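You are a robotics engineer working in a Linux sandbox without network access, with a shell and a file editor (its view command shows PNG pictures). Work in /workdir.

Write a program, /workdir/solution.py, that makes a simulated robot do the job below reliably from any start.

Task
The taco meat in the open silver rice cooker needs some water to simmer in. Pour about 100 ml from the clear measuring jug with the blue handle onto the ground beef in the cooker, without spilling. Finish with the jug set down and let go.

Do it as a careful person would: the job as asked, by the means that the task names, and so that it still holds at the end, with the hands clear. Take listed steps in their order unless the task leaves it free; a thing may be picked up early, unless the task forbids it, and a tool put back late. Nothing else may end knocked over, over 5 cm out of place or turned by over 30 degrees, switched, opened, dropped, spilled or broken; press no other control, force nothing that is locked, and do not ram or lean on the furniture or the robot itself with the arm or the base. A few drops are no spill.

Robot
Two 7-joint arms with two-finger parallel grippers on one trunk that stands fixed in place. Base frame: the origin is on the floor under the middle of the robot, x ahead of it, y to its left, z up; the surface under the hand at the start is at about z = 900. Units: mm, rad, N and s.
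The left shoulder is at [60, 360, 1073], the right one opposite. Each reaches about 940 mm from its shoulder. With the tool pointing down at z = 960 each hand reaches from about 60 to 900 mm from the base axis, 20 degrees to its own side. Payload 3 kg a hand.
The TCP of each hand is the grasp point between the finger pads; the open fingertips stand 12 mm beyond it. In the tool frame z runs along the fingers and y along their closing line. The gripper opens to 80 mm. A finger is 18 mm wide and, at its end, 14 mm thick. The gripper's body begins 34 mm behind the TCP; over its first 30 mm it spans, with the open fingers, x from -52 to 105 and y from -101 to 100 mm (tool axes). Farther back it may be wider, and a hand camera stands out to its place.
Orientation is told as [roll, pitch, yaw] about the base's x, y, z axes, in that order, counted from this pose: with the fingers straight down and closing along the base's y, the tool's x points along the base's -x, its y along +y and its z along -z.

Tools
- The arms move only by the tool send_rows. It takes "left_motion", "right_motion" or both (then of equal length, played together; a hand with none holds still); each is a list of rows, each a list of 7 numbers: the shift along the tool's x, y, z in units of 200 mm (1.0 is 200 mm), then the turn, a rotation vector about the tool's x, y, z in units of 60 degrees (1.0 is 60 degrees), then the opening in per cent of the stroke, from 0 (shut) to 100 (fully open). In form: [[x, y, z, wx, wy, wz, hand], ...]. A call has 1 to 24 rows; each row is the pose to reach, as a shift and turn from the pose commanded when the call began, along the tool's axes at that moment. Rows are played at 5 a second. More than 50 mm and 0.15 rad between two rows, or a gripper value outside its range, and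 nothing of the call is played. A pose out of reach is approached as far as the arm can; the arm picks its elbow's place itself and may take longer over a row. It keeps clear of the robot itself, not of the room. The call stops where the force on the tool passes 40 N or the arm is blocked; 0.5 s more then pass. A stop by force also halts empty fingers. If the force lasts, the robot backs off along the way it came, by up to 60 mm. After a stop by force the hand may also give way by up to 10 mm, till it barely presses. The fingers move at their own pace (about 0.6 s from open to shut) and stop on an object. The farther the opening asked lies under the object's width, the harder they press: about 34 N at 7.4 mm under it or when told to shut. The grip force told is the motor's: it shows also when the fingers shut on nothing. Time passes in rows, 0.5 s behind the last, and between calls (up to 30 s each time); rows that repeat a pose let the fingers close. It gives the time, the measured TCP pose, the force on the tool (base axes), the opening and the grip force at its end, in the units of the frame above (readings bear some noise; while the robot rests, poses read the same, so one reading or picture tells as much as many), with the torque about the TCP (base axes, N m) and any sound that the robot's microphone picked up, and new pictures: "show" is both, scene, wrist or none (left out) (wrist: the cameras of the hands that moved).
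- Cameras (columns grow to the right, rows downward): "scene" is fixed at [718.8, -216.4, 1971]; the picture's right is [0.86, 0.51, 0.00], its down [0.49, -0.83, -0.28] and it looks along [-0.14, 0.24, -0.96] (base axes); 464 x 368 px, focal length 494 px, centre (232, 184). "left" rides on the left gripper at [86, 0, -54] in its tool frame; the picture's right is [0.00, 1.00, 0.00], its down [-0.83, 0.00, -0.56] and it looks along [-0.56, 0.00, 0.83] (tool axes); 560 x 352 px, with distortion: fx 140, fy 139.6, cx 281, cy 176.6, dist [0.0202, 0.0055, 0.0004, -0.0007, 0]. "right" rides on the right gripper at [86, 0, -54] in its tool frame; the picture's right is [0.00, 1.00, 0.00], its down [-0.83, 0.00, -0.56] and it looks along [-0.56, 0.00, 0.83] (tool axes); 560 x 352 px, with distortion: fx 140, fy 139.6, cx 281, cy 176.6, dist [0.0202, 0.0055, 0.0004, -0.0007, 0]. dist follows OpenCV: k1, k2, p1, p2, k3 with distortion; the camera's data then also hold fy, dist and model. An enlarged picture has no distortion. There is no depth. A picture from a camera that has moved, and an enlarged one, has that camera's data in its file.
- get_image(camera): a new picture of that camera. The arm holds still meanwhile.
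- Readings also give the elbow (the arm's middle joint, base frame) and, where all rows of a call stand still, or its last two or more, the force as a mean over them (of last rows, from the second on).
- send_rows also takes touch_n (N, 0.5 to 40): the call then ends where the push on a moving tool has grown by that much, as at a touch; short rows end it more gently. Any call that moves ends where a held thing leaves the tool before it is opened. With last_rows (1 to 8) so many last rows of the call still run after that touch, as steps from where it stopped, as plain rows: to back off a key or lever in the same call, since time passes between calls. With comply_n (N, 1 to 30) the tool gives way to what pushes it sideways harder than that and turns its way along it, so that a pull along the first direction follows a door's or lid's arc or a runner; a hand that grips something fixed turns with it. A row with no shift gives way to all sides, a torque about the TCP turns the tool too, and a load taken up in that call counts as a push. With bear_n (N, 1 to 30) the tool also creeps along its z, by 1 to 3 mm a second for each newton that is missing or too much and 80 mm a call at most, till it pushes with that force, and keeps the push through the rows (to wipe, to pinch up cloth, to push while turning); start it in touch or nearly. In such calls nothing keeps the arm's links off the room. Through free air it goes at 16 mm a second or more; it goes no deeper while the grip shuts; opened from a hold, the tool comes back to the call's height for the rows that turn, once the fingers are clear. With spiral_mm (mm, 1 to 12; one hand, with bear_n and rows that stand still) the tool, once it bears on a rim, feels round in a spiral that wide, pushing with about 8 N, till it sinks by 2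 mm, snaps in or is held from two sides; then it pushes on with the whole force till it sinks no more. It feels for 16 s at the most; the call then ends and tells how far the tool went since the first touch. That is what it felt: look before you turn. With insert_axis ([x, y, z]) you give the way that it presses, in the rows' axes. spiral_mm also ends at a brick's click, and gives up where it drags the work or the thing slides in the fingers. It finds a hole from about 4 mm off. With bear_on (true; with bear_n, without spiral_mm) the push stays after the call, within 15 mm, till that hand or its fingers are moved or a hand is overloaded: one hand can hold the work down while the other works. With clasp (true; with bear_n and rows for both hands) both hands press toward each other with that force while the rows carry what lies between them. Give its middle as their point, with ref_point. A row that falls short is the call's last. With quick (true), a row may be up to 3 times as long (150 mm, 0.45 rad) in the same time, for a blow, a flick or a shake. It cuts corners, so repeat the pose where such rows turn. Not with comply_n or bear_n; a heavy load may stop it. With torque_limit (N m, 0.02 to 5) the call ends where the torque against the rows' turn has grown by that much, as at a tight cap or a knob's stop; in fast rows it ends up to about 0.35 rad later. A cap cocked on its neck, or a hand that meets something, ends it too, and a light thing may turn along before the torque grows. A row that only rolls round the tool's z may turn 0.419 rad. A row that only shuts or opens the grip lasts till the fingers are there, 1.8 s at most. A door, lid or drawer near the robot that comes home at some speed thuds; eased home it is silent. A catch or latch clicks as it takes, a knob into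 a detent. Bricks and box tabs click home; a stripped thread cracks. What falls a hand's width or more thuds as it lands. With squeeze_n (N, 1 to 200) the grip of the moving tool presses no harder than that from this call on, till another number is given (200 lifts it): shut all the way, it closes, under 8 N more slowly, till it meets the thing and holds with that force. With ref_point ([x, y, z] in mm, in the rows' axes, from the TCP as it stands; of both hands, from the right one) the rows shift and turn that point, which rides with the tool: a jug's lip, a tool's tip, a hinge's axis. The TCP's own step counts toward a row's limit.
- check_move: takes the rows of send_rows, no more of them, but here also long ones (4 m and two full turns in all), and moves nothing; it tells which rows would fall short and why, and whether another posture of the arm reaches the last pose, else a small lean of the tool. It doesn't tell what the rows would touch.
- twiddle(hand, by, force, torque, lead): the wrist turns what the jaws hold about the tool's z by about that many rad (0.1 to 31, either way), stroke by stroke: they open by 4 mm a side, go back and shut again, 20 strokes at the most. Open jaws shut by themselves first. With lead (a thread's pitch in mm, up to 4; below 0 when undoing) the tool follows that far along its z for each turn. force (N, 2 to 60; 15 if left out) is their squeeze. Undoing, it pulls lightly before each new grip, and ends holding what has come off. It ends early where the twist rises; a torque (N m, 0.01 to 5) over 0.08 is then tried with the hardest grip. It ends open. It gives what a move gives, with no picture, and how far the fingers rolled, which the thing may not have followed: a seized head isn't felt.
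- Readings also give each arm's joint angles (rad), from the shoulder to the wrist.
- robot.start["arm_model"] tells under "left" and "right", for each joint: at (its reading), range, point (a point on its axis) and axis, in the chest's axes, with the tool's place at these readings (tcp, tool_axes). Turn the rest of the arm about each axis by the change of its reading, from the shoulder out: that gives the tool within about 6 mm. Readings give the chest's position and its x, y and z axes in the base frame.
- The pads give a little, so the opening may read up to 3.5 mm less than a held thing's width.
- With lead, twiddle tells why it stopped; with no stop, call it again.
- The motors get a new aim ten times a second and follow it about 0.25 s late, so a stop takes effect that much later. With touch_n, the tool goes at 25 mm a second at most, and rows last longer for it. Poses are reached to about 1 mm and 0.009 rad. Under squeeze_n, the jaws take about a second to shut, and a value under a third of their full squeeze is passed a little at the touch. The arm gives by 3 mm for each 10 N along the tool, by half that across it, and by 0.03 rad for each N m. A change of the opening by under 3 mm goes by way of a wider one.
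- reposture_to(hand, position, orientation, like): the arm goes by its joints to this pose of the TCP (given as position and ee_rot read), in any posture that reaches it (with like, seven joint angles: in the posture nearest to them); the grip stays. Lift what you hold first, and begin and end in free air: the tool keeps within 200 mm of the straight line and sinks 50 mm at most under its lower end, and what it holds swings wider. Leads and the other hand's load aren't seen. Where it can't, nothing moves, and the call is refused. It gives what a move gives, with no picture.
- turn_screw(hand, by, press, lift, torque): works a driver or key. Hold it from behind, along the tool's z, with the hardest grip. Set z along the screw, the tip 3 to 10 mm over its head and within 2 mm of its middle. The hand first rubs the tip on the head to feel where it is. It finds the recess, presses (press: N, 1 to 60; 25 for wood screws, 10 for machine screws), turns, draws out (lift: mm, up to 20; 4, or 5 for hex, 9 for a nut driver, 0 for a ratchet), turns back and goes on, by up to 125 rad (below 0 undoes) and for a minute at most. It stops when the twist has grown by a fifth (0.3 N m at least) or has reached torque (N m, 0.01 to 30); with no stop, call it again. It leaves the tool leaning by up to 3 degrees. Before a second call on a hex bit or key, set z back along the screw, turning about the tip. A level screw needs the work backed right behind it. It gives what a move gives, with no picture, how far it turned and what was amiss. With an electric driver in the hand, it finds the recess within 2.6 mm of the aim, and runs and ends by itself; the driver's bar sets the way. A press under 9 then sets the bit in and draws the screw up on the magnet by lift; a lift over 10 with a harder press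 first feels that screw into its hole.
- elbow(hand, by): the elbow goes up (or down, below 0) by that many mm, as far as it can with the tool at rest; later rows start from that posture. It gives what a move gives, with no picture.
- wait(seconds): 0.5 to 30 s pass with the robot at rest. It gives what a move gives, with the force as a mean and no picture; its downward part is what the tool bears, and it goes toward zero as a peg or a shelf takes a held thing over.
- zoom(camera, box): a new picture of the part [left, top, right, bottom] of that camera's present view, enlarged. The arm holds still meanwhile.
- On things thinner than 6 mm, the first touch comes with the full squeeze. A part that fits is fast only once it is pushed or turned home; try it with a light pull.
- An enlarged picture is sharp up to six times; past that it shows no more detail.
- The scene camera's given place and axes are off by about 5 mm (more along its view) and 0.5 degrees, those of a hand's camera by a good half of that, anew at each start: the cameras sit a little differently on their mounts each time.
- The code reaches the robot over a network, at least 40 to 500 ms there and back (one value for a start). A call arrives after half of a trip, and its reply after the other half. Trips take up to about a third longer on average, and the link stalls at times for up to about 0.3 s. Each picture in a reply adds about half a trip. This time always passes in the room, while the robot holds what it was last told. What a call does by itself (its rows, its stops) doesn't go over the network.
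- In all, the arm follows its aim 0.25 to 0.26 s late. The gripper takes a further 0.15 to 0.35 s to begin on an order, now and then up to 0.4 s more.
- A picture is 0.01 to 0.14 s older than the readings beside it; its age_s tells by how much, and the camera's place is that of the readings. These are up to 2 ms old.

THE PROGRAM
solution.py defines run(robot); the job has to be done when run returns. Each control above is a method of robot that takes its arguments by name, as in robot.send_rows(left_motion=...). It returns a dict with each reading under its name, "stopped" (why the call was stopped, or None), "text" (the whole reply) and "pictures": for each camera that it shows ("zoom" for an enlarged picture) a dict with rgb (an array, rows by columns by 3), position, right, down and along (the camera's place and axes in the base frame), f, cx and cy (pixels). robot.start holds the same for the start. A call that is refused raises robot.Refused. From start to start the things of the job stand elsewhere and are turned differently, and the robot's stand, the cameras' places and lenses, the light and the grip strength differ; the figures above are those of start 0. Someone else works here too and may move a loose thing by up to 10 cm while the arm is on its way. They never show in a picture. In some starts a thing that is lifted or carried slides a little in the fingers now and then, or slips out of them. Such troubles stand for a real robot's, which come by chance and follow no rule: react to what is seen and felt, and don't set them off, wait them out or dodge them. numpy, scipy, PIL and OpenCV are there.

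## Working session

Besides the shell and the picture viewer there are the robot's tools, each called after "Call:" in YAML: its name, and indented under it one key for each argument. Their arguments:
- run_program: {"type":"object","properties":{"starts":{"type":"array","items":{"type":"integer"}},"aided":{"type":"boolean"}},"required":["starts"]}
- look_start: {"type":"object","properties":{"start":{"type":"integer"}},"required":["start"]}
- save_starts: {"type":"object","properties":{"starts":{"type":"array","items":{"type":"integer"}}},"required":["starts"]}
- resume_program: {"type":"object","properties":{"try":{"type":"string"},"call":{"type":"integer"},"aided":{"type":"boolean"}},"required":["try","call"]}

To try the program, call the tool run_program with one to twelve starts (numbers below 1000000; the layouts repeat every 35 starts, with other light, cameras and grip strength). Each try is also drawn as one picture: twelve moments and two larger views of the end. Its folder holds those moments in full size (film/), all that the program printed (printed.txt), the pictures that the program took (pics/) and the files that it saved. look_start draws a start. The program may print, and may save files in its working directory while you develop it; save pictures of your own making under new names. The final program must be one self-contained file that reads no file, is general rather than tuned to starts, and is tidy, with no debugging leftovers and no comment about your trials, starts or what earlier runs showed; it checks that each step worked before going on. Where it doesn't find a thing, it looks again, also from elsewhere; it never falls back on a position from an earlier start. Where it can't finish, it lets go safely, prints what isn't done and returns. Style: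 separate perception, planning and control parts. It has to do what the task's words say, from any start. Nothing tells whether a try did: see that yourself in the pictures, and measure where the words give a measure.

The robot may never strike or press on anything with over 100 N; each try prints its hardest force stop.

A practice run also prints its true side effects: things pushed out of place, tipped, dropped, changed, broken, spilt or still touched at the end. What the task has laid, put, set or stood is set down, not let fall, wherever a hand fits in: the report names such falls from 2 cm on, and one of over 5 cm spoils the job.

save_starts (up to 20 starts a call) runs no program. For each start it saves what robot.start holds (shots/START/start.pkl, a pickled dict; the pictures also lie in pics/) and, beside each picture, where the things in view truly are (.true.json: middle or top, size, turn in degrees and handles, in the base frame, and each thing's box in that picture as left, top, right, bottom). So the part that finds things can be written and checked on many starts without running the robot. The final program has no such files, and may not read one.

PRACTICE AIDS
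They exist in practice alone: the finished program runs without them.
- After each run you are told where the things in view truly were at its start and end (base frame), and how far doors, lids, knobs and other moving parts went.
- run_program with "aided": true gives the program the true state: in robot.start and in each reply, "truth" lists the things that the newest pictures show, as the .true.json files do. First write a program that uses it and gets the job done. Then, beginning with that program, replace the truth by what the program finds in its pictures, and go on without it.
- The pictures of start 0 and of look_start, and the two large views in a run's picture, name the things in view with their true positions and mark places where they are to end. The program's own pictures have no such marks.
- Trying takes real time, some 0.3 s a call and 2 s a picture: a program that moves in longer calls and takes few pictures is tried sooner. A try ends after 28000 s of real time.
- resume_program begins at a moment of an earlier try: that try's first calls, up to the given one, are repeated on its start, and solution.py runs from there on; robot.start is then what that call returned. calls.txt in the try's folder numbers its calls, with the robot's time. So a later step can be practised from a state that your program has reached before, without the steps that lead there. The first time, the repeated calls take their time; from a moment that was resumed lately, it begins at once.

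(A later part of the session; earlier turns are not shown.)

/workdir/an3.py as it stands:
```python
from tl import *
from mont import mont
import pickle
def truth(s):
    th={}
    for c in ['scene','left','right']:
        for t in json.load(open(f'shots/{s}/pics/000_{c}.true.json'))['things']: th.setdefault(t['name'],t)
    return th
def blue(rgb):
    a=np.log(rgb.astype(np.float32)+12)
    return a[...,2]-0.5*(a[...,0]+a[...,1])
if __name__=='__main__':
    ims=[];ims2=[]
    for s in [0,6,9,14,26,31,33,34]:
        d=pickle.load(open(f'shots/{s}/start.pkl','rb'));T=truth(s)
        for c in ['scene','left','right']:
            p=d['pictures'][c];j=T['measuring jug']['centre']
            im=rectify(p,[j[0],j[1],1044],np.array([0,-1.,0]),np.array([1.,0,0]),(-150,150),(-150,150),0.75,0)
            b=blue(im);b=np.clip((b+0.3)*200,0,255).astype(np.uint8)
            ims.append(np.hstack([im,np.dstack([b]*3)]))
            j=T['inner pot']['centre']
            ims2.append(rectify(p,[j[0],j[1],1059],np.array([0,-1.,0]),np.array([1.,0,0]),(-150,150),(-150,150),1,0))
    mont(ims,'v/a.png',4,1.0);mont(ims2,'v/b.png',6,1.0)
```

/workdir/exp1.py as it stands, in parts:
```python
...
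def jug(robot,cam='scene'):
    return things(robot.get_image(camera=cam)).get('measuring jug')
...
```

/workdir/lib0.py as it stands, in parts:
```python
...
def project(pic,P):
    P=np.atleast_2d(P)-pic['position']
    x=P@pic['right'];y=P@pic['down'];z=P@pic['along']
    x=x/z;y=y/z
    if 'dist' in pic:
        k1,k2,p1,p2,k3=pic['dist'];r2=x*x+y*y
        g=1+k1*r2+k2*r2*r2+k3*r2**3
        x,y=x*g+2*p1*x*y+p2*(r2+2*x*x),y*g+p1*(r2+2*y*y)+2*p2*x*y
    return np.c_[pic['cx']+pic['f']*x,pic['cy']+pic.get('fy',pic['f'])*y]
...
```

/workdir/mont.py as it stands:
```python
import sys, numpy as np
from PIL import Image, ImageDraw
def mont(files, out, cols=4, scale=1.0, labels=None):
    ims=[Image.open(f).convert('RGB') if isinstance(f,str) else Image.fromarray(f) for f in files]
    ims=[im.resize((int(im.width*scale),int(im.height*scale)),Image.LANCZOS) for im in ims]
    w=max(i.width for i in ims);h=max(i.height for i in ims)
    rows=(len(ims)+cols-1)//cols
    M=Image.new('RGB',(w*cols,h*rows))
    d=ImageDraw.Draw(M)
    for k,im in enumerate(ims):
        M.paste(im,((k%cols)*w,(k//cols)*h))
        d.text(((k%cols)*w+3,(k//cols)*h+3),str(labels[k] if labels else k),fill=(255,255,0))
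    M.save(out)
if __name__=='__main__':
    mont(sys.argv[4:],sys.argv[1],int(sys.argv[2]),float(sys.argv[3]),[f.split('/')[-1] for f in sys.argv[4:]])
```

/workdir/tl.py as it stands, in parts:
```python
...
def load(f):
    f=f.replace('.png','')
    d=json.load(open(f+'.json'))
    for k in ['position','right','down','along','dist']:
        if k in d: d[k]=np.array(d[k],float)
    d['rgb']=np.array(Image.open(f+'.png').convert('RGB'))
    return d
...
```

View /workdir/v/a.png

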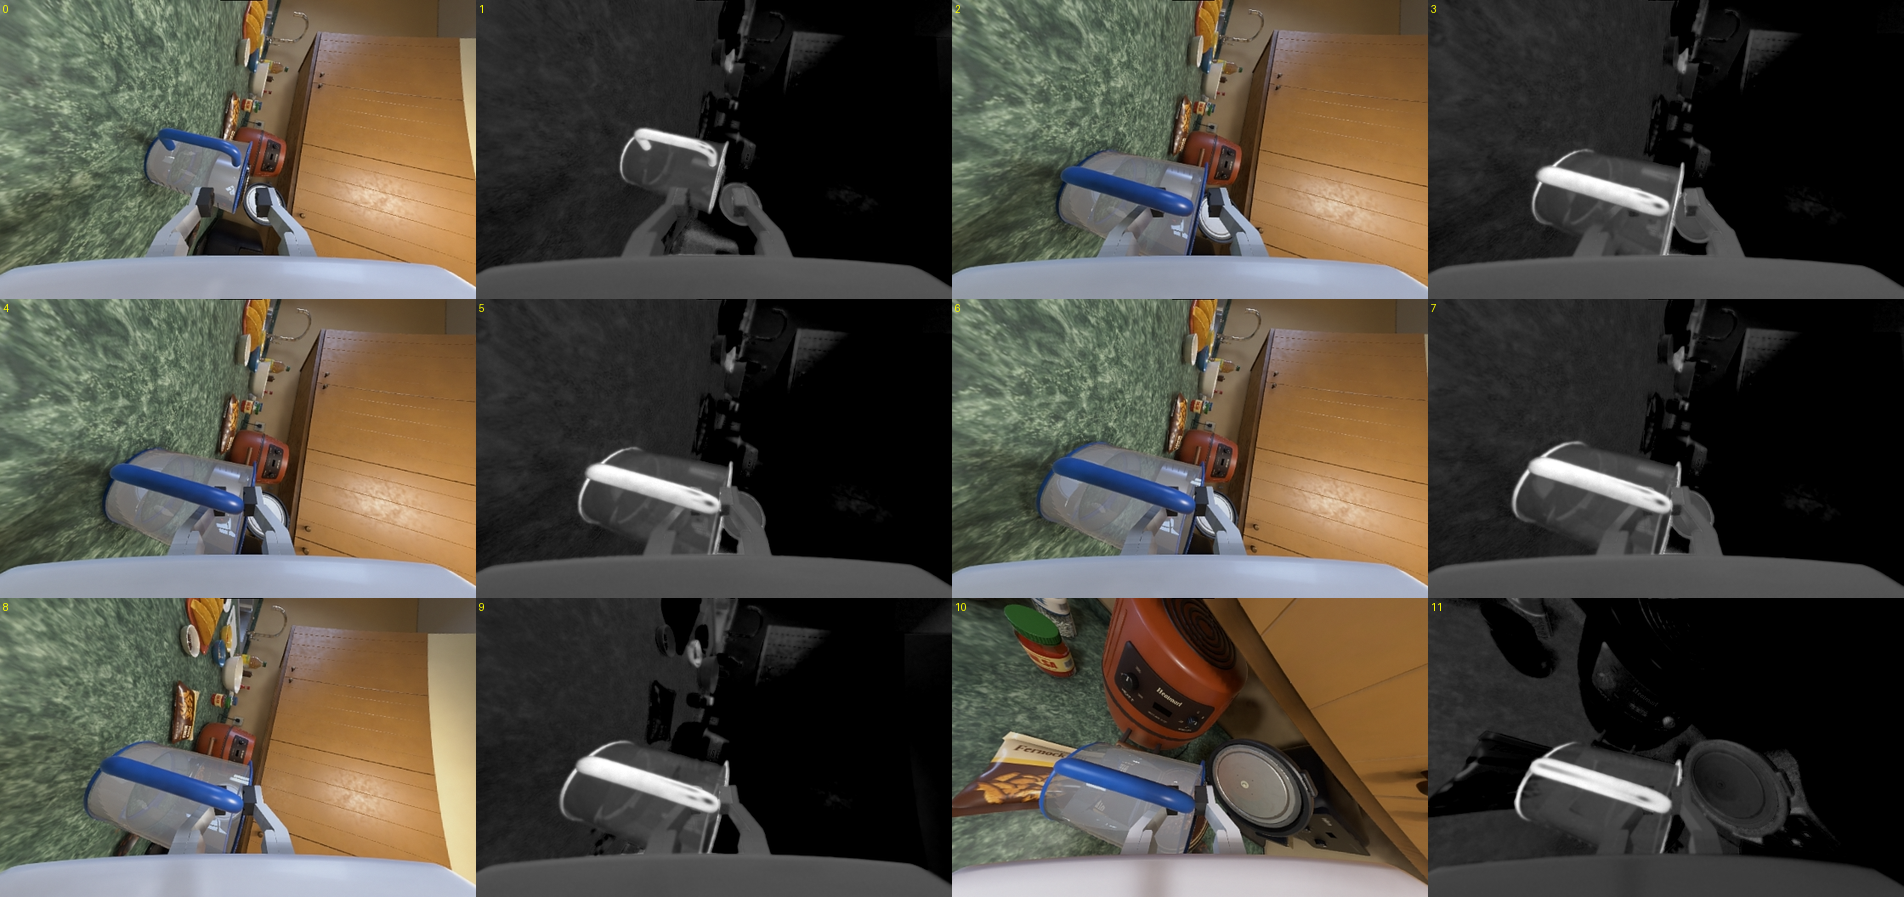

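```bash
mkdir -p /workdir/src; cd /workdir; cat > src/a_head.py <<'E'
"""Pour about 100 ml from the measuring jug onto the beef in the rice cooker.

The jug and the pot are found in the pictures. If the handle points the wrong way, the jug
is first turned, just clear of the counter. The left hand then takes the handle from the side,
weighs the jug, tips it over the pot until it is lighter by 100 g, and stands it down again.

Units are mm, rad, N and s. A pose is a 4 x 4 matrix in the base frame.
"""
from dataclasses import dataclass
from functools import cached_property

import cv2
import numpy as np
from scipy.spatial.transform import Rotation

# ======================================================================================
# Geometry, and the shapes of the things
# ======================================================================================

UP = np.array([0.0, 0.0, 1.0])
COUNTER_Z = 900.0

# The jug's frame: origin in the middle of its foot, x toward the handle, z up.
JUG_HEIGHT = 145.0
JUG_RIM_RADIUS = 58.7
JUG_FOOT_RADIUS = 50.5
JUG_HANDLE = np.array([(62, 133), (83, 133), (94.3, 128.3), (99, 117), (97, 58),
                       (94.3, 49.5), (88, 44), (60, 36.4)], float)
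JUG_HANDLE_RADIUS = 5.5

POT_RADIUS = 94.0
POT_RIM_Z = COUNTER_Z + 159.0
BEEF_Z = POT_RIM_Z - 35.0
COOKER_RADIUS = 116.0
COOKER_TOP_Z = POT_RIM_Z + 3.0


def deg(angle):
    return np.radians(angle)


def wrap(angle):
    return (angle + np.pi) % (2 * np.pi) - np.pi


def heading(angle):
    return np.array([np.cos(angle), np.sin(angle), 0.0])


def turn(vector):
    """Rotation matrix of a rotation vector."""
    return cv2.Rodrigues(np.asarray(vector, float).reshape(3, 1))[0]


def turn_vector(matrix):
    return Rotation.from_matrix(matrix).as_rotvec()


def make_pose(position, rotation=np.eye(3)):
    pose = np.eye(4)
    pose[:3, :3] = rotation
    pose[:3, 3] = position
    return pose


def apply(pose, points):
    return np.asarray(points) @ pose[:3, :3].T + pose[:3, 3]


def inverse(pose):
    return make_pose(-pose[:3, :3].T @ pose[:3, 3], pose[:3, :3].T)


def shifted(pose, offset):
    return make_pose(pose[:3, 3] + offset, pose[:3, :3])


def difference(a, b):
    """Distance and angle between two poses."""
    return (np.linalg.norm(b[:3, 3] - a[:3, 3]),
            np.linalg.norm(turn_vector(a[:3, :3].T @ b[:3, :3])))


def standing(xy, yaw):
    """Pose of a jug that stands on the counter."""
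    return make_pose([xy[0], xy[1], COUNTER_Z], turn(yaw * UP))


def yaw_of(pose):
    return np.arctan2(pose[1, 0], pose[0, 0])


def lean_of(pose):
    return np.arccos(np.clip(pose[2, 2], -1, 1))


def ring(radius, z, angles):
    return np.c_[radius * np.cos(angles), radius * np.sin(angles), np.full(len(angles), z)]

E
cat > src/b_perception.py <<'E'

# ======================================================================================
# Perception
# ======================================================================================

CELL = 2.5                                   # size of a cell in the maps seen from above
MAP_X = np.arange(150.0, 1150.0, CELL)
MAP_Y = np.arange(-650.0, 650.0, CELL)
MOUNT_ERROR = {"scene": 7.0, "left": 2.0, "right": 2.0}


class View:
    """A picture with the place and lens of its camera."""

    def __init__(self, camera, picture):
        self.camera = camera
        self.rgb = np.asarray(picture["rgb"], np.float32)[..., :3]
        self.origin = np.array(picture["position"], float)
        self.axes = np.array([picture["right"], picture["down"], picture["along"]], float)
        self.focal = np.array([picture["f"], picture.get("fy") or picture["f"]], float)
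        self.centre = np.array([picture["cx"], picture["cy"]], float)
        self.dist = np.zeros(5) if picture.get("dist") is None else np.array(picture["dist"])

    @cached_property
    def log_rgb(self):
        return np.log(self.rgb + 12)

    @cached_property
    def blue(self):
        return self.log_rgb[..., 2] - self.log_rgb[..., :2].mean(2)

    @cached_property
    def grey(self):
        return self.log_rgb.mean(2)

    @cached_property
    def brown(self):
        red, green, blue = np.moveaxis(cv2.GaussianBlur(self.log_rgb, (0, 0), 1.0), 2, 0)
        return (np.clip((red - green - 0.1) / 0.2, 0, 1) * np.clip((red - blue - 0.3) / 0.3, 0, 1))

    def project(self, points):
        """Pixels of base-frame points; those behind the camera land far off the picture."""
        local = (np.asarray(points, float) - self.origin) @ self.axes.T
        ahead = local[..., 2] > 0.25 * np.linalg.norm(local, axis=-1)
        depth = np.where(ahead, local[..., 2], 1e6)
        x, y = local[..., 0] / depth, local[..., 1] / depth
        k1, k2, p1, p2, k3 = self.dist
        r2 = x * x + y * y
        gain = 1 + r2 * (k1 + r2 * (k2 + r2 * k3))
        bent = np.stack([x * gain + 2 * p1 * x * y + p2 * (r2 + 2 * x * x),
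                         y * gain + p1 * (r2 + 2 * y * y) + 2 * p2 * x * y], -1)
        return np.where(ahead[..., None], self.centre + self.focal * bent, -1e4)

    def sample(self, image, points):
        """Values of the image at a grid of base-frame points, and which of them are in view."""
        pixels = self.project(points).astype(np.float32)
        height, width = image.shape
        inside = np.all((pixels >= 0) & (pixels <= (width - 1, height - 1)), -1)
        values = cv2.remap(image, pixels, None, cv2.INTER_LINEAR, borderMode=cv2.BORDER_REPLICATE)
        return values, inside

    def from_above(self, image, z):
        x, y = np.meshgrid(MAP_X, MAP_Y, indexing="ij")
        return self.sample(image, np.stack([x, y, np.full_like(x, z)], -1))

    def box_round(self, point, radius):
        """Pixel box round a ball, or None where that is out of view."""
        u, v = self.project(point)
        height, width = self.rgb.shape[:2]
        if not (0 <= u < width and 0 <= v < height):
            return None
        half = radius * self.focal[0] / ((point - self.origin) @ self.axes[2])
        return [int(max(0, u - half)), int(max(0, v - half)),
                int(min(width, u + half)), int(min(height, v + half))]


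def band_mean(values, inside, inner, outer):
    """For each map cell, the mean of a map over the part of a ring round it that is in view."""
    reach = np.arange(-int(outer / CELL) - 1, int(outer / CELL) + 2) * CELL
    radius = np.hypot(*np.meshgrid(reach, reach))
    kernel = ((radius >= inner) & (radius <= outer)).astype(np.float32)
    kernel /= kernel.sum()
    share = cv2.filter2D(inside.astype(np.float32), -1, kernel, borderType=cv2.BORDER_CONSTANT)
    total = cv2.filter2D(values * inside, -1, kernel, borderType=cv2.BORDER_CONSTANT)
    return total / np.maximum(share, 1e-3), share


def strongest_cells(score, count, apart):
    score = score.copy()
    cells = []
    for _ in range(count):
        i, j = np.unravel_index(score.argmax(), score.shape)
        cells.append((i, j))
        n = int(apart / CELL)
        score[max(0, i - n):i + n + 1, max(0, j - n):j + n + 1] = -np.inf
    return cells


def spread(score, reach):
    size = 2 * int(reach / CELL) + 1
    return cv2.dilate(score, cv2.getStructuringElement(cv2.MORPH_ELLIPSE, (size, size)))


# ---- The jug: its blue rim, foot ring and handle are matched as thin tubes ----

def jug_tubes():
    """Points, tangents, tube radii and part names along the jug's blue parts."""
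    angles = deg(np.arange(4, 360, 8))
    round_part = angles[np.abs(wrap(angles + np.pi / 2)) > deg(24)]    # the rim bulges toward -y
    lengths = np.r_[0, np.cumsum(np.linalg.norm(np.diff(JUG_HANDLE, axis=0), axis=1))]

    def handle(along):
        return np.c_[np.interp(along, lengths, JUG_HANDLE[:, 0]), np.zeros(len(along)),
                     np.interp(along, lengths, JUG_HANDLE[:, 1])]

    along = np.arange(3, lengths[-1] - 3, 4.0)
    parts = [("rim", ring(JUG_RIM_RADIUS, JUG_HEIGHT - 1, round_part),
              ring(1, 0, round_part + np.pi / 2), 1.5),
             ("foot", ring(JUG_FOOT_RADIUS, 1.5, angles), ring(1, 0, angles + np.pi / 2), 1.5),
             ("handle", handle(along), handle(along + 3) - handle(along - 3), JUG_HANDLE_RADIUS)]
    tangents = np.vstack([part[2] for part in parts])
    return (np.vstack([part[1] for part in parts]),
            tangents / np.linalg.norm(tangents, axis=1, keepdims=True),
            np.concatenate([np.full(len(part[1]), part[3]) for part in parts]),
            np.concatenate([np.full(len(part[1]), part[0]) for part in parts]))


TUBE_POINTS, TUBE_TANGENTS, TUBE_RADII, TUBE_PARTS = jug_tubes()


@dataclass
class JugFit:
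    pose: np.ndarray
    rim: float          # share of the rim that shows where the pose puts it, in the best view
    handle: float       # the same for the handle

    @property
    def good(self):
        return self.rim > 0.3 and self.handle > 0.3

    @property
    def score(self):
        return self.rim * self.handle


def find_ridges(view, pose, reach):
    """Look across each tube for a blue ridge.

    Gives the tubes' points, the directions across them, how far along these the ridges lie,
    and how sure each is.
    """
    points = apply(pose, TUBE_POINTS)
    rays = points - view.origin
    distance = np.linalg.norm(rays, axis=1)
    across = np.cross(TUBE_TANGENTS @ pose[:3, :3].T, rays / distance[:, None])
    broadside = np.linalg.norm(across, axis=1)
    across /= np.maximum(broadside, 1e-6)[:, None]

    step = 0.5
    pixel = distance / view.focal[0]
    half = np.round(np.clip(np.maximum(TUBE_RADII, pixel), 0, 7) / step).astype(int)[:, None]
    flank = np.round(np.clip(1.5 * pixel, 2.5, 6) / step).astype(int)[:, None]
    shifts = np.arange(-int(reach / step), int(reach / step) + 1)
    middle = shifts[-1] + half.max() + flank.max()
    offsets = np.arange(-middle, middle + 1) * step
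    profile, inside = view.sample(view.blue, points[:, None] + offsets[:, None] * across[:, None])
    sums = np.c_[np.zeros(len(points)), np.cumsum(np.minimum(profile, 1.0), axis=1)]

    def mean(first, last):
        ends = [np.take_along_axis(sums, middle + shifts + k, 1) for k in (first, last + 1)]
        return (ends[1] - ends[0]) / (last + 1 - first)

    core, left, right = mean(-half, half), mean(-half - flank, -half - 1), mean(half + 1, half + flank)
    response = core - 0.25 * (left + right) - 0.5 * np.maximum(left, right)
    best = (response * (1 - 0.3 * (shifts / shifts[-1]) ** 2)).argmax(1)
    rows = np.arange(len(points))
    contrast = (core - np.maximum(left, right))[rows, best]
    sure = np.clip((contrast - 0.03) / 0.09, 0, 1) * inside[:, middle] * (broadside > 0.4)
    return points, across, shifts[best] * step, sure


def fit_jug(views, guess, upright=True, reaches=(12, 9, 6, 4, 3, 3)):
    """Fit the jug's pose to the views; each camera may be off by its mount's error."""
    pose = guess.copy()
    cameras = sorted({view.camera for view in views})
    errors = np.zeros((len(cameras), 3))
    slack = [30, 30, 0.01, 1e-5, 1e-5, 0.5] if upright else [15, 15, 15, 0.25, 0.25, 0.25]
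    mounts = np.repeat([MOUNT_ERROR[camera] for camera in cameras], 3)
    prior = 1 / np.r_[slack, mounts] ** 2
    for reach in reaches:
        pivot = apply(pose, [50, 0, 100])
        slopes, misses, weights = [], [], []
        for view in views:
            k = cameras.index(view.camera)
            points, across, miss, sure = find_ridges(view, shifted(pose, errors[k]), reach)
            slope = np.zeros((len(points), len(prior)))
            slope[:, :3] = slope[:, 6 + 3 * k:9 + 3 * k] = across
            slope[:, 3:6] = np.cross(points - pivot, across)
            noise = 1.0 + np.linalg.norm(pivot - view.origin) / view.focal[0]
            slopes.append(slope)
            misses.append(miss)
            weights.append(sure / noise ** 2)
        slope, miss, weight = np.vstack(slopes), np.concatenate(misses), np.concatenate(weights)
        pull = -prior * np.r_[np.zeros(6), errors.ravel()]
        change = np.zeros(len(prior))
        for softness in (reach, reach / 2, reach / 4, 1.0):
            robust = weight / (1 + ((miss - slope @ change) / softness) ** 2)
            change = np.linalg.solve((slope.T * robust) @ slope + np.diag(prior),
                                     slope.T @ (robust * miss) + pull)
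        rotation = turn(change[3:6])
        pose = make_pose(pivot + change[:3] - rotation @ pivot, rotation) @ pose
        errors += change[6:].reshape(-1, 3)

    shares = {"rim": [], "handle": []}
    for view in views:
        error = errors[cameras.index(view.camera)]
        _, _, miss, sure = find_ridges(view, shifted(pose, error), 4)
        for part, values in shares.items():
            values.append((sure * (np.abs(miss) <= 2))[TUBE_PARTS == part].mean())
    return JugFit(pose, max(shares["rim"]), max(shares["handle"]))


def handle_direction(views, centres):
    """Yaw at which the handle covers the most blue; centres holds the rim's middle in each view."""
    yaws = deg(np.arange(0, 360, 3))
    handle = TUBE_POINTS[TUBE_PARTS == "handle"]
    score = np.zeros(len(yaws))
    for view, centre in zip(views, centres):
        points = np.array([apply(standing(centre, yaw), handle) for yaw in yaws])
        values, inside = view.sample(view.blue, points)
        if inside.any():
            score += (np.clip(values - np.median(values[inside]), 0, 0.6) * inside).mean(1)
    return yaws[score.argmax()]


def find_jug(views):
    """Search the whole counter for the standing jug. Gives its fit, or None."""
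    maps = []
    for view in views:
        blue, inside = view.from_above(view.blue, COUNTER_Z + JUG_HEIGHT - 1)
        thin = cv2.morphologyEx(blue, cv2.MORPH_TOPHAT, np.ones((7, 7), np.uint8))
        thin = np.minimum(thin, 0.25)
        on, share = band_mean(thin, inside, JUG_RIM_RADIUS - 2, JUG_RIM_RADIUS + 2)
        off, _ = band_mean(thin, inside, JUG_RIM_RADIUS + 8, JUG_RIM_RADIUS + 16)
        maps.append(np.maximum(on - off, 0) * share)
    total = sum(spread(score, 2 * MOUNT_ERROR[view.camera]) + 0.1 * score
                for view, score in zip(views, maps))
    fits = []
    for i, j in strongest_cells(total, 4, 30):
        near = np.hypot(*np.meshgrid(MAP_X - MAP_X[i], MAP_Y - MAP_Y[j], indexing="ij")) < 18
        cells = [np.unravel_index((score * near + 1e-6 * near).argmax(), near.shape) for score in maps]
        centres = [(MAP_X[a], MAP_Y[b]) for a, b in cells]
        guess = standing((MAP_X[i], MAP_Y[j]), handle_direction(views, centres))
        fits.append(fit_jug(views, guess, reaches=(16, 12, 9, 6, 4, 3)))
    best = max(fits, key=lambda fit: fit.score)
    return best if best.good else None


# ---- The pot: brown beef inside a bright rim inside a dark ring ----

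def find_pot(views):
    """Search the whole counter for the pot. Gives the middle of its rim, or None."""
    total = 0
    for view in views:
        grey, inside = view.from_above(view.grey, POT_RIM_Z)
        bright, share = band_mean(grey, inside, POT_RADIUS - 8, POT_RADIUS - 1)
        dark, _ = band_mean(grey, inside, POT_RADIUS + 4, POT_RADIUS + 14)
        rim_brown, _ = band_mean(*view.from_above(view.brown, POT_RIM_Z), POT_RADIUS - 5, POT_RADIUS + 12)
        beef, _ = band_mean(*view.from_above(view.brown, BEEF_Z), 0, 55)
        score = np.clip(bright - dark, 0, 1.5) * beef * (1 - rim_brown) * np.clip(4 * share - 1, 0, 1)
        total = total + spread(score, MOUNT_ERROR[view.camera]) + 0.1 * score
    for i, j in strongest_cells(total, 3, 30):
        if total[i, j] > 0.15:
            centre = fit_pot(views, np.array([MAP_X[i], MAP_Y[j], POT_RIM_Z]))
            if centre is not None:
                return centre
    return None


def fit_pot_rim(view, guess):
    """Middle of the rim's outer edge in one view, and the share of that edge that shows."""
    centre = guess.copy()
    outward = ring(1, 0, deg(np.arange(0, 360, 5)))
    rows = np.arange(len(outward))
    for reach in (20, 12, 8, 5):
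        radii = POT_RADIUS + np.arange(-reach - 5, reach + 6)
        grey, inside = view.sample(view.grey, centre + radii[:, None] * outward[:, None])
        drop = -cv2.filter2D(grey, -1, np.array([[-1, -1, -1, -2, -2, 0, 2, 2, 1, 1, 1]]) / 7)[:, 5:-5]
        best = drop.argmax(1)
        miss = best - float(reach)
        sure = np.clip(drop[rows, best] / 0.5, 0, 1) * inside.all(1)
        change = np.zeros(2)
        for softness in (reach, reach / 2, 2.0, 2.0):
            weight = sure / (1 + ((miss - outward[:, :2] @ change) / softness) ** 2)
            change = np.linalg.solve((outward[:, :2].T * weight) @ outward[:, :2] + 0.1 * np.eye(2),
                                     outward[:, :2].T @ (weight * miss))
        centre[:2] += change
    return centre, (sure * (np.abs(miss - outward[:, :2] @ change) <= 2.5)).mean()


def fit_pot(views, guess):
    """Middle of the pot's rim near a guess, as a weighted mean over the views, or None."""
    centres, weights = [], []
    for view in views:
        centre, share = fit_pot_rim(view, guess)
        if share > 0.4:
            ray = guess - view.origin
            pixel = np.linalg.norm(ray) / view.focal[0]
            noise = np.hypot(MOUNT_ERROR[view.camera] + 1, pixel) * np.linalg.norm(ray) / abs(ray[2])
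            centres.append(centre)
            weights.append(share / noise ** 2)
    return np.average(centres, axis=0, weights=weights) if centres else None

E
cat > build.sh <<'E'
cat src/a_head.py src/b_perception.py src/c_planning.py src/d_control.py 2>/dev/null > sol.py
E
sh build.sh
cat > t_start.py <<'E'
import pickle,time,sys,json
from sol import *
from an3 import truth
E_=[]
for s in range(40):
    d=pickle.load(open(f'shots/{s}/start.pkl','rb'));T=truth(s)
    views=[View(c,p) for c,p in d['pictures'].items()]
    j=T['measuring jug'];y=np.radians(j['yaw']);ax=np.array(j['handles'][0][:2])-99*np.array([np.cos(y),np.sin(y)])
    t=time.time();f=find_jug(views);t1=time.time()-t
    t=time.time();p=find_pot(views);t2=time.time()-t
    pt=np.array(T['inner pot']['centre'][:2])
    print(s,f and (np.round(f.pose[:2,3]-ax,1),round(np.degrees(wrap(yaw_of(f.pose)-y)),1),round(f.rim,2),round(f.handle,2)),'pot',None if p is None else np.round(p[:2]-pt,1),[(np.round(a[:2]-pt).tolist(),round(float(b),2)) for a,b in [fit_pot_rim(v,np.r_[pt,1059]) for v in views]],round(t1,2),round(t2,2))
E
python t_start.py 2>&1 | sed 's/np.float64//g; s/array//g'
```

```text
0 (([-0.6,  5. ]), (0.2), (0.95), (0.87)) pot [-3.2 -0.4] [([-1.0, -5.0], 1.0), ([-2.0, 1.0], 0.63), ([-6.0, 3.0], 0.75)] 0.58 0.55
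1 (([-1.2, -3.6]), (0.6), (0.95), (0.6)) pot [-5.5 -4.2] [([-7.0, -4.0], 0.96), ([-10.0, -8.0], 0.44), ([-1.0, -3.0], 0.58)] 0.47 0.56
2 (([-1.1, -3.2]), (-0.1), (0.96), (0.84)) pot [-3.4  0.3] [([-2.0, 5.0], 1.0), ([-5.0, -5.0], 0.55), ([-4.0, -2.0], 0.65)] 0.73 0.68
3 (([-3.2,  2.6]), (0.1), (0.9), (0.86)) pot [-4.7  3.6] [([-1.0, 7.0], 1.0), ([-8.0, 2.0], 0.51), ([-7.0, -1.0], 0.55)] 0.66 0.87
4 (([ 0.8, -1.3]), (0.1), (0.97), (0.59)) pot [-2.6 -1.6] [([-2.0, -4.0], 1.0), ([0.0, 0.0], 0.56), ([-6.0, 0.0], 0.71)] 0.43 0.5
5 (([-0.1,  1.1]), (0.3), (0.98), (1.0)) pot [-8.9 -1. ] [([-9.0, -0.0], 1.0), ([-8.0, -6.0], 0.54), ([-10.0, 2.0], 0.53)] 0.36 0.49
6 (([1.5, 0.2]), (0.2), (0.92), (0.56)) pot [-1.6 -3.3] [([-1.0, -5.0], 1.0), ([-5.0, -6.0], 0.32), ([-2.0, -1.0], 0.6)] 0.4 0.57
7 (([-3.9, -2.4]), (0.1), (0.93), (1.0)) pot [-2.4 -1.3] [([1.0, -0.0], 1.0), ([-13.0, -5.0], 0.46), ([-10.0, -3.0], 0.33)] 0.35 0.49
8 (([-1.2, -2.8]), (-1.5), (0.97), (0.86)) pot [-4. -3.] [([1.0, -1.0], 0.76), ([-8.0, -8.0], 0.58), ([-5.0, -0.0], 0.61)] 0.37 0.68
9 (([0.5, 2.4]), (0.1), (0.95), (0.66)) pot [-3.5 -3.1] [([-2.0, -9.0], 1.0), ([-2.0, 4.0], 0.55), ([-8.0, 2.0], 0.56)] 0.59 0.53
10 (([3.5, 1.8]), (-0.3), (0.97), (0.73)) pot [-0.6 -3. ] [([4.0, -11.0], 0.7), ([-3.0, -4.0], 0.63), ([-4.0, 6.0], 0.59)] 0.37 0.48
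11 (([-2. , -0.2]), (-0.3), (0.97), (0.53)) pot [-1.9 -5.1] [([3.0, -11.0], 1.0), ([-7.0, -6.0], 0.56), ([-6.0, 4.0], 0.63)] 0.35 0.48
12 (([-0.8,  2.7]), (0.2), (0.92), (0.71)) pot [-3.1 -1.8] [([-1.0, -7.0], 0.81), ([-7.0, -1.0], 0.42), ([-3.0, 7.0], 0.49)] 0.48 0.54
13 (([ 0. , -1.3]), (0.3), (0.97), (0.65)) pot [-7.  -3.5] [([-9.0, -9.0], 0.74), ([-3.0, -1.0], 0.51), ([-7.0, 1.0], 0.62)] 0.36 0.49
14 (([-1. ,  0.7]), (-0.6), (0.95), (1.0)) pot [-1.9 -1.3] [([5.0, -3.0], 0.67), ([-1.0, -5.0], 0.52), ([-8.0, 2.0], 0.65)] 0.38 0.52
15 (([1.4, 1.3]), (-0.6), (0.92), (0.55)) pot [-3.1  1.5] [([-1.0, 1.0], 1.0), ([0.0, 0.0], 0.54), ([-6.0, 2.0], 0.7)] 0.38 0.49
16 (([-0.1, -0.5]), (0.1), (0.95), (0.61)) pot [ 0.6 -7.2] [([5.0, -10.0], 0.92), ([-8.0, -5.0], 0.36), ([-7.0, -2.0], 0.52)] 0.4 0.53
17 (([0.5, 3.3]), (0.5), (0.97), (0.54)) pot [-0.5 -1.3] [([4.0, -3.0], 1.0), ([1.0, -4.0], 0.44), ([-11.0, 6.0], 0.5)] 0.37 0.53
18 (([-2.5, -1.4]), (-0.1), (0.95), (0.93)) pot [-5.3  0.2] [([-7.0, 5.0], 0.82), ([-3.0, -3.0], 0.65), ([-4.0, -4.0], 0.63)] 0.38 0.5
19 (([-0.1, -0.5]), (0.1), (0.94), (0.61)) pot [-4.5 -2.8] [([0.0, -5.0], 1.0), ([-8.0, -1.0], 0.55), ([-8.0, -1.0], 0.7)] 0.37 0.53
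20 (([0.9, 1. ]), (-0.4), (0.92), (1.0)) pot [1.3 0. ] [([9.0, -5.0], 0.69), ([-3.0, -2.0], 0.4), ([-5.0, 5.0], 0.6)] 0.36 0.52
21 (([-1.2, -0.1]), (-0.3), (0.97), (1.0)) pot [-5.9 -5.1] [([-7.0, -7.0], 1.0), ([-1.0, 2.0], 0.46), ([-7.0, -6.0], 0.73)] 0.37 0.53
22 (([0.4, 1.3]), (0.7), (0.95), (0.78)) pot [-5.6  1.1] [([-8.0, 4.0], 1.0), ([-4.0, 2.0], 0.39), ([-3.0, -3.0], 0.66)] 0.41 0.53
23 (([-0.3,  3.1]), (-0.5), (0.9), (0.48)) pot [-5.   4.2] [([-1.0, 7.0], 1.0), ([-7.0, -0.0], 0.6), ([-11.0, 6.0], 0.44)] 0.45 0.52
24 (([-1.1, -3.4]), (0.7), (0.97), (0.59)) pot [-5.8 -1.2] [([-3.0, -1.0], 1.0), ([-6.0, -4.0], 0.55), ([-11.0, 1.0], 0.45)] 0.39 0.51
25 (([-0.9, -0.5]), (0.4), (0.95), (1.0)) pot [-2.7 -8.3] [([0.0, -15.0], 1.0), ([-8.0, -7.0], 0.42), ([-4.0, -1.0], 0.67)] 0.36 0.48
26 (([-4.7, -3.3]), (-0.1), (0.95), (0.88)) pot [-7.2 -1. ] [([2.0, 3.0], 0.61), ([-13.0, -5.0], 0.53), ([-9.0, -1.0], 0.63)] 0.36 0.53
27 (([-1.4, -2.9]), (-0.1), (0.95), (1.0)) pot [-6.5 -3.7] [([-6.0, -3.0], 1.0), ([-7.0, -5.0], 0.63), ([-7.0, -0.0], 0.4)] 0.37 0.53
28 (([-0.7,  0.1]), (0.6), (0.95), (0.67)) pot [-0.3  2.6] [([4.0, 5.0], 0.94), ([-4.0, 0.0], 0.52), ([-5.0, 0.0], 0.62)] 0.36 0.54
29 (([ 2.9, -3.6]), (0.4), (0.96), (0.9)) pot [0.9 0.7] [([5.0, 2.0], 0.76), ([-3.0, -2.0], 0.42), ([-2.0, 1.0], 0.56)] 0.42 0.59
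30 (([-2.5,  0.2]), (0.1), (0.95), (0.6)) pot [-5.4  0.6] [([-5.0, 2.0], 0.74), ([-5.0, -3.0], 0.42), ([-6.0, 2.0], 0.38)] 0.44 0.59
31 (([-1. ,  1.3]), (0.0), (0.92), (1.0)) pot [-5.6 -3.7] [([-7.0, -5.0], 1.0), ([-1.0, -0.0], 0.37), ([-2.0, -0.0], 0.5)] 0.37 0.49
32 (([-1.9, -1.5]), (-0.4), (0.97), (1.0)) pot [-2.2 -3. ] [([2.0, -3.0], 0.99), ([-3.0, -5.0], 0.59), ([-7.0, -1.0], 0.55)] 0.35 0.49
33 (([ 0. , -0.3]), (-0.6), (0.95), (0.59)) pot [-3.1  1.3] [([3.0, 4.0], 0.96), ([-8.0, -6.0], 0.48), ([-9.0, 3.0], 0.58)] 0.37 0.52
34 (([-0.7, -1.2]), (-0.5), (0.95), (0.97)) pot [-6.1  2.4] [([-4.0, 3.0], 1.0), ([-16.0, -12.0], 0.34), ([-10.0, 1.0], 0.56)] 0.41 0.53
35 (([-0.6, -0.8]), (0.2), (0.97), (0.89)) pot [-2.5  0.4] [([-0.0, 5.0], 1.0), ([-4.0, -7.0], 0.55), ([-5.0, -0.0], 0.57)] 0.38 0.54
36 (([-2.3, -0.5]), (0.2), (0.9), (0.58)) pot [-1.9 -5.4] [([-6.0, 1.0], 0.07), ([-2.0, -5.0], 0.62), ([-11.0, -1.0], 0.39)] 0.37 0.51
37 (([ 0. , -0.5]), (0.2), (1.0), (1.0)) pot [-2.  -0.1] [([2.0, 1.0], 1.0), ([-2.0, -1.0], 0.64), ([-7.0, 0.0], 0.64)] 0.36 0.56
38 (([ 0.1, -1.1]), (-0.3), (0.9), (0.71)) pot [-3.   0.1] [([-1.0, 1.0], 1.0), ([-2.0, -4.0], 0.42), ([-8.0, 2.0], 0.5)] 0.36 0.5
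39 (([-2.7,  2.1]), (0.0), (0.97), (0.82)) pot [-7.7 -1.1] [([-5.0, -6.0], 1.0), ([-9.0, -0.0], 0.55), ([-11.0, 6.0], 0.6)] 0.37 0.63
```

```bash
cd /workdir; ls runs/009_start21/pics | grep png | tr '\n' ' '; cat runs/009_start21/pics/028_left.json; cat > dbg.py <<'E'
from sol import *
import tl
from mont import mont
def V(f):
    p=tl.load(f);cam=f.split('_')[-1].replace('.png','')
    return View(p.get('camera',cam) if cam=='zoom' else cam,p)
def overlay(v,pose,scale=2,crop=True):
    im=cv2.resize(v.rgb.astype(np.uint8),None,fx=scale,fy=scale,interpolation=cv2.INTER_CUBIC)
    pts,ac,miss,sure=find_ridges(v,pose,4)
    uv=(v.project(pts)+0.5)*scale-0.5
    for p,m,s in zip(uv,miss,sure):
        cv2.circle(im,(int(round(p[0])),int(round(p[1]))),1,(255,255,0) if s>0.5 and abs(m)<=2 else (255,0,0),-1)
    if crop:
        a=np.maximum(uv.min(0)-30,0).astype(int);b=(uv.max(0)+30).astype(int);im=im[a[1]:b[1],a[0]:b[0]]
    return np.ascontiguousarray(im)
def desc(p):
    h=apply(p,[99,0,88]);e=Rotation.from_matrix(p[:3,:3]).as_euler('ZYX',degrees=True)
    return f'handle {np.round(h,1)} yaw/pitch/roll {np.round(e,1)} lean {np.degrees(lean_of(p)):.1f}'
E
python - <<'E'
from dbg import *
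import re
R='runs/009_start21/pics/'
y=deg(166);g=standing(np.array([378,113])-99*heading(y)[:2],y)
ims=[]
for n in ['005','009','013','017']:
    v=V(R+n+'_left.png');f=fit_jug([v],shifted(g,[4,-4,0]));print(n,desc(f.pose),round(f.rim,2),round(f.handle,2));ims.append(overlay(v,f.pose,3))
    f=fit_jug([v],g,upright=False);print('   free',desc(f.pose),round(f.rim,2),round(f.handle,2))
def campose(v): return make_pose(v.origin,v.axes.T)
v0=V(R+'013_left.png');rel=inverse(campose(v0))@g
for n in ['017','021','025','028','032','037','042','050']:
    v=V(R+n+'_left.png');f=fit_jug([v],campose(v)@rel,upright=False);print(n,desc(f.pose),round(f.rim,2),round(f.handle,2));ims.append(overlay(v,f.pose,3))
    rel=inverse(campose(v))@f.pose
mont(ims,'v/a.png',4)
E
```

```text
000_left.png 000_right.png 000_scene.png 005_left.png 009_left.png 013_left.png 017_left.png 021_left.png 025_left.png 028_left.png 032_left.png 037_left.png 038_left.png 038_scene.png 039_left.png 039_scene.png 042_left.png 043_left.png 043_scene.png 044_right.png 045_zoom.png 049_left.png 050_left.png 050_scene.png 051_right.png 052_zoom.png 056_left.png 057_left.png 057_scene.png 058_right.png 059_zoom.png 063_left.png 064_left.png 064_scene.png 065_right.png 066_zoom.png 070_left.png 071_left.png 071_scene.png 072_right.png 073_zoom.png 077_left.png 078_left.png 078_scene.png 079_right.png 080_zoom.png 084_left.png 085_left.png 085_scene.png 086_right.png 087_zoom.png 091_left.png 092_left.png 092_scene.png 093_right.png 094_zoom.png 098_left.png 099_left.png 099_scene.png 100_right.png 101_zoom.png 105_left.png 106_left.png 106_scene.png 109_left.png 113_left.png 117_left.png 120_left.png 124_left.png 125_left.png 126_zoom.png {"position": [297.7, 124.9, 1053.4], "right": [0.0594, 0.2513, 0.9661], "down":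 [0.2451, -0.9419, 0.2299], "along": [0.9677, 0.2231, -0.1176], "f": 140.0, "cx": 281.0, "cy": 176.6, "fy": 139.6, "dist": [0.0202, 0.0055, 0.0004, -0.0007, 0], "model": "radial", "age_s": 0.103}005 handle [375.5 110.8 988. ] yaw/pitch/roll [167.  -0.  -0.] lean 0.0 0.9 0.71
   free handle [377.3 111.4 984.1] yaw/pitch/roll [166.8  -0.2  -0.5] lean 0.5 0.9 0.74
009 handle [376.7 109.8 988. ] yaw/pitch/roll [167.8  -0.   -0. ] lean 0.0 0.31 0.73
   free handle [380.8 110.6 986.1] yaw/pitch/roll [167.7  -2.1   0.9] lean 2.3 0.64 0.74
013 handle [375.5 110.9 988. ] yaw/pitch/roll [167.1   0.   -0. ] lean 0.0 0.41 0.76
   free handle [374.6 111.3 982. ] yaw/pitch/roll [ 1.667e+02  2.800e+00 -1.000e-01] lean 2.8 0.67 0.78
017 handle [377.2 111.8 988. ] yaw/pitch/roll [166.4   0.   -0. ] lean 0.0 0.22 0.73
   free handle [371.6 113.1 982.2] yaw/pitch/roll [166.3   3.8  -0.2] lean 3.8 0.43 0.73
017 handle [371.7 113.  982.1] yaw/pitch/roll [ 1.664e+02  3.800e+00 -1.000e-01] lean 3.7 0.43 0.73
021 handle [368.3 113.6 984.9] yaw/pitch/roll [166.3   3.3  -0.3] lean 3.2 0.43 0.7
025 handle [364.8 114.2 988.8] yaw/pitch/roll [166.2   2.6  -0.5] lean 2.6 0.42 0.68
028 handle [360.1 114.1 999.1] yaw/pitch/roll [166.2   2.2  -0.5] lean 2.2 0.42 0.61
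032 handle [ 360.2  114.2 1040. ] yaw/pitch/roll [165.8   2.1  -0.8] lean 2.1 0.44 0.67
037 handle [ 360.1  116.1 1179.5] yaw/pitch/roll [165.4   2.2  -1.1] lean 2.2 0.41 0.62
042 handle [ 775.2  266.9 1241.7] yaw/pitch/roll [103.  -28.   -1.2] lean 28.0 0.4 0.73
050 handle [ 783.9  230.6 1261.1] yaw/pitch/roll [102.5 -55.9  -0.8] lean 55.9 0.42 0.73
```

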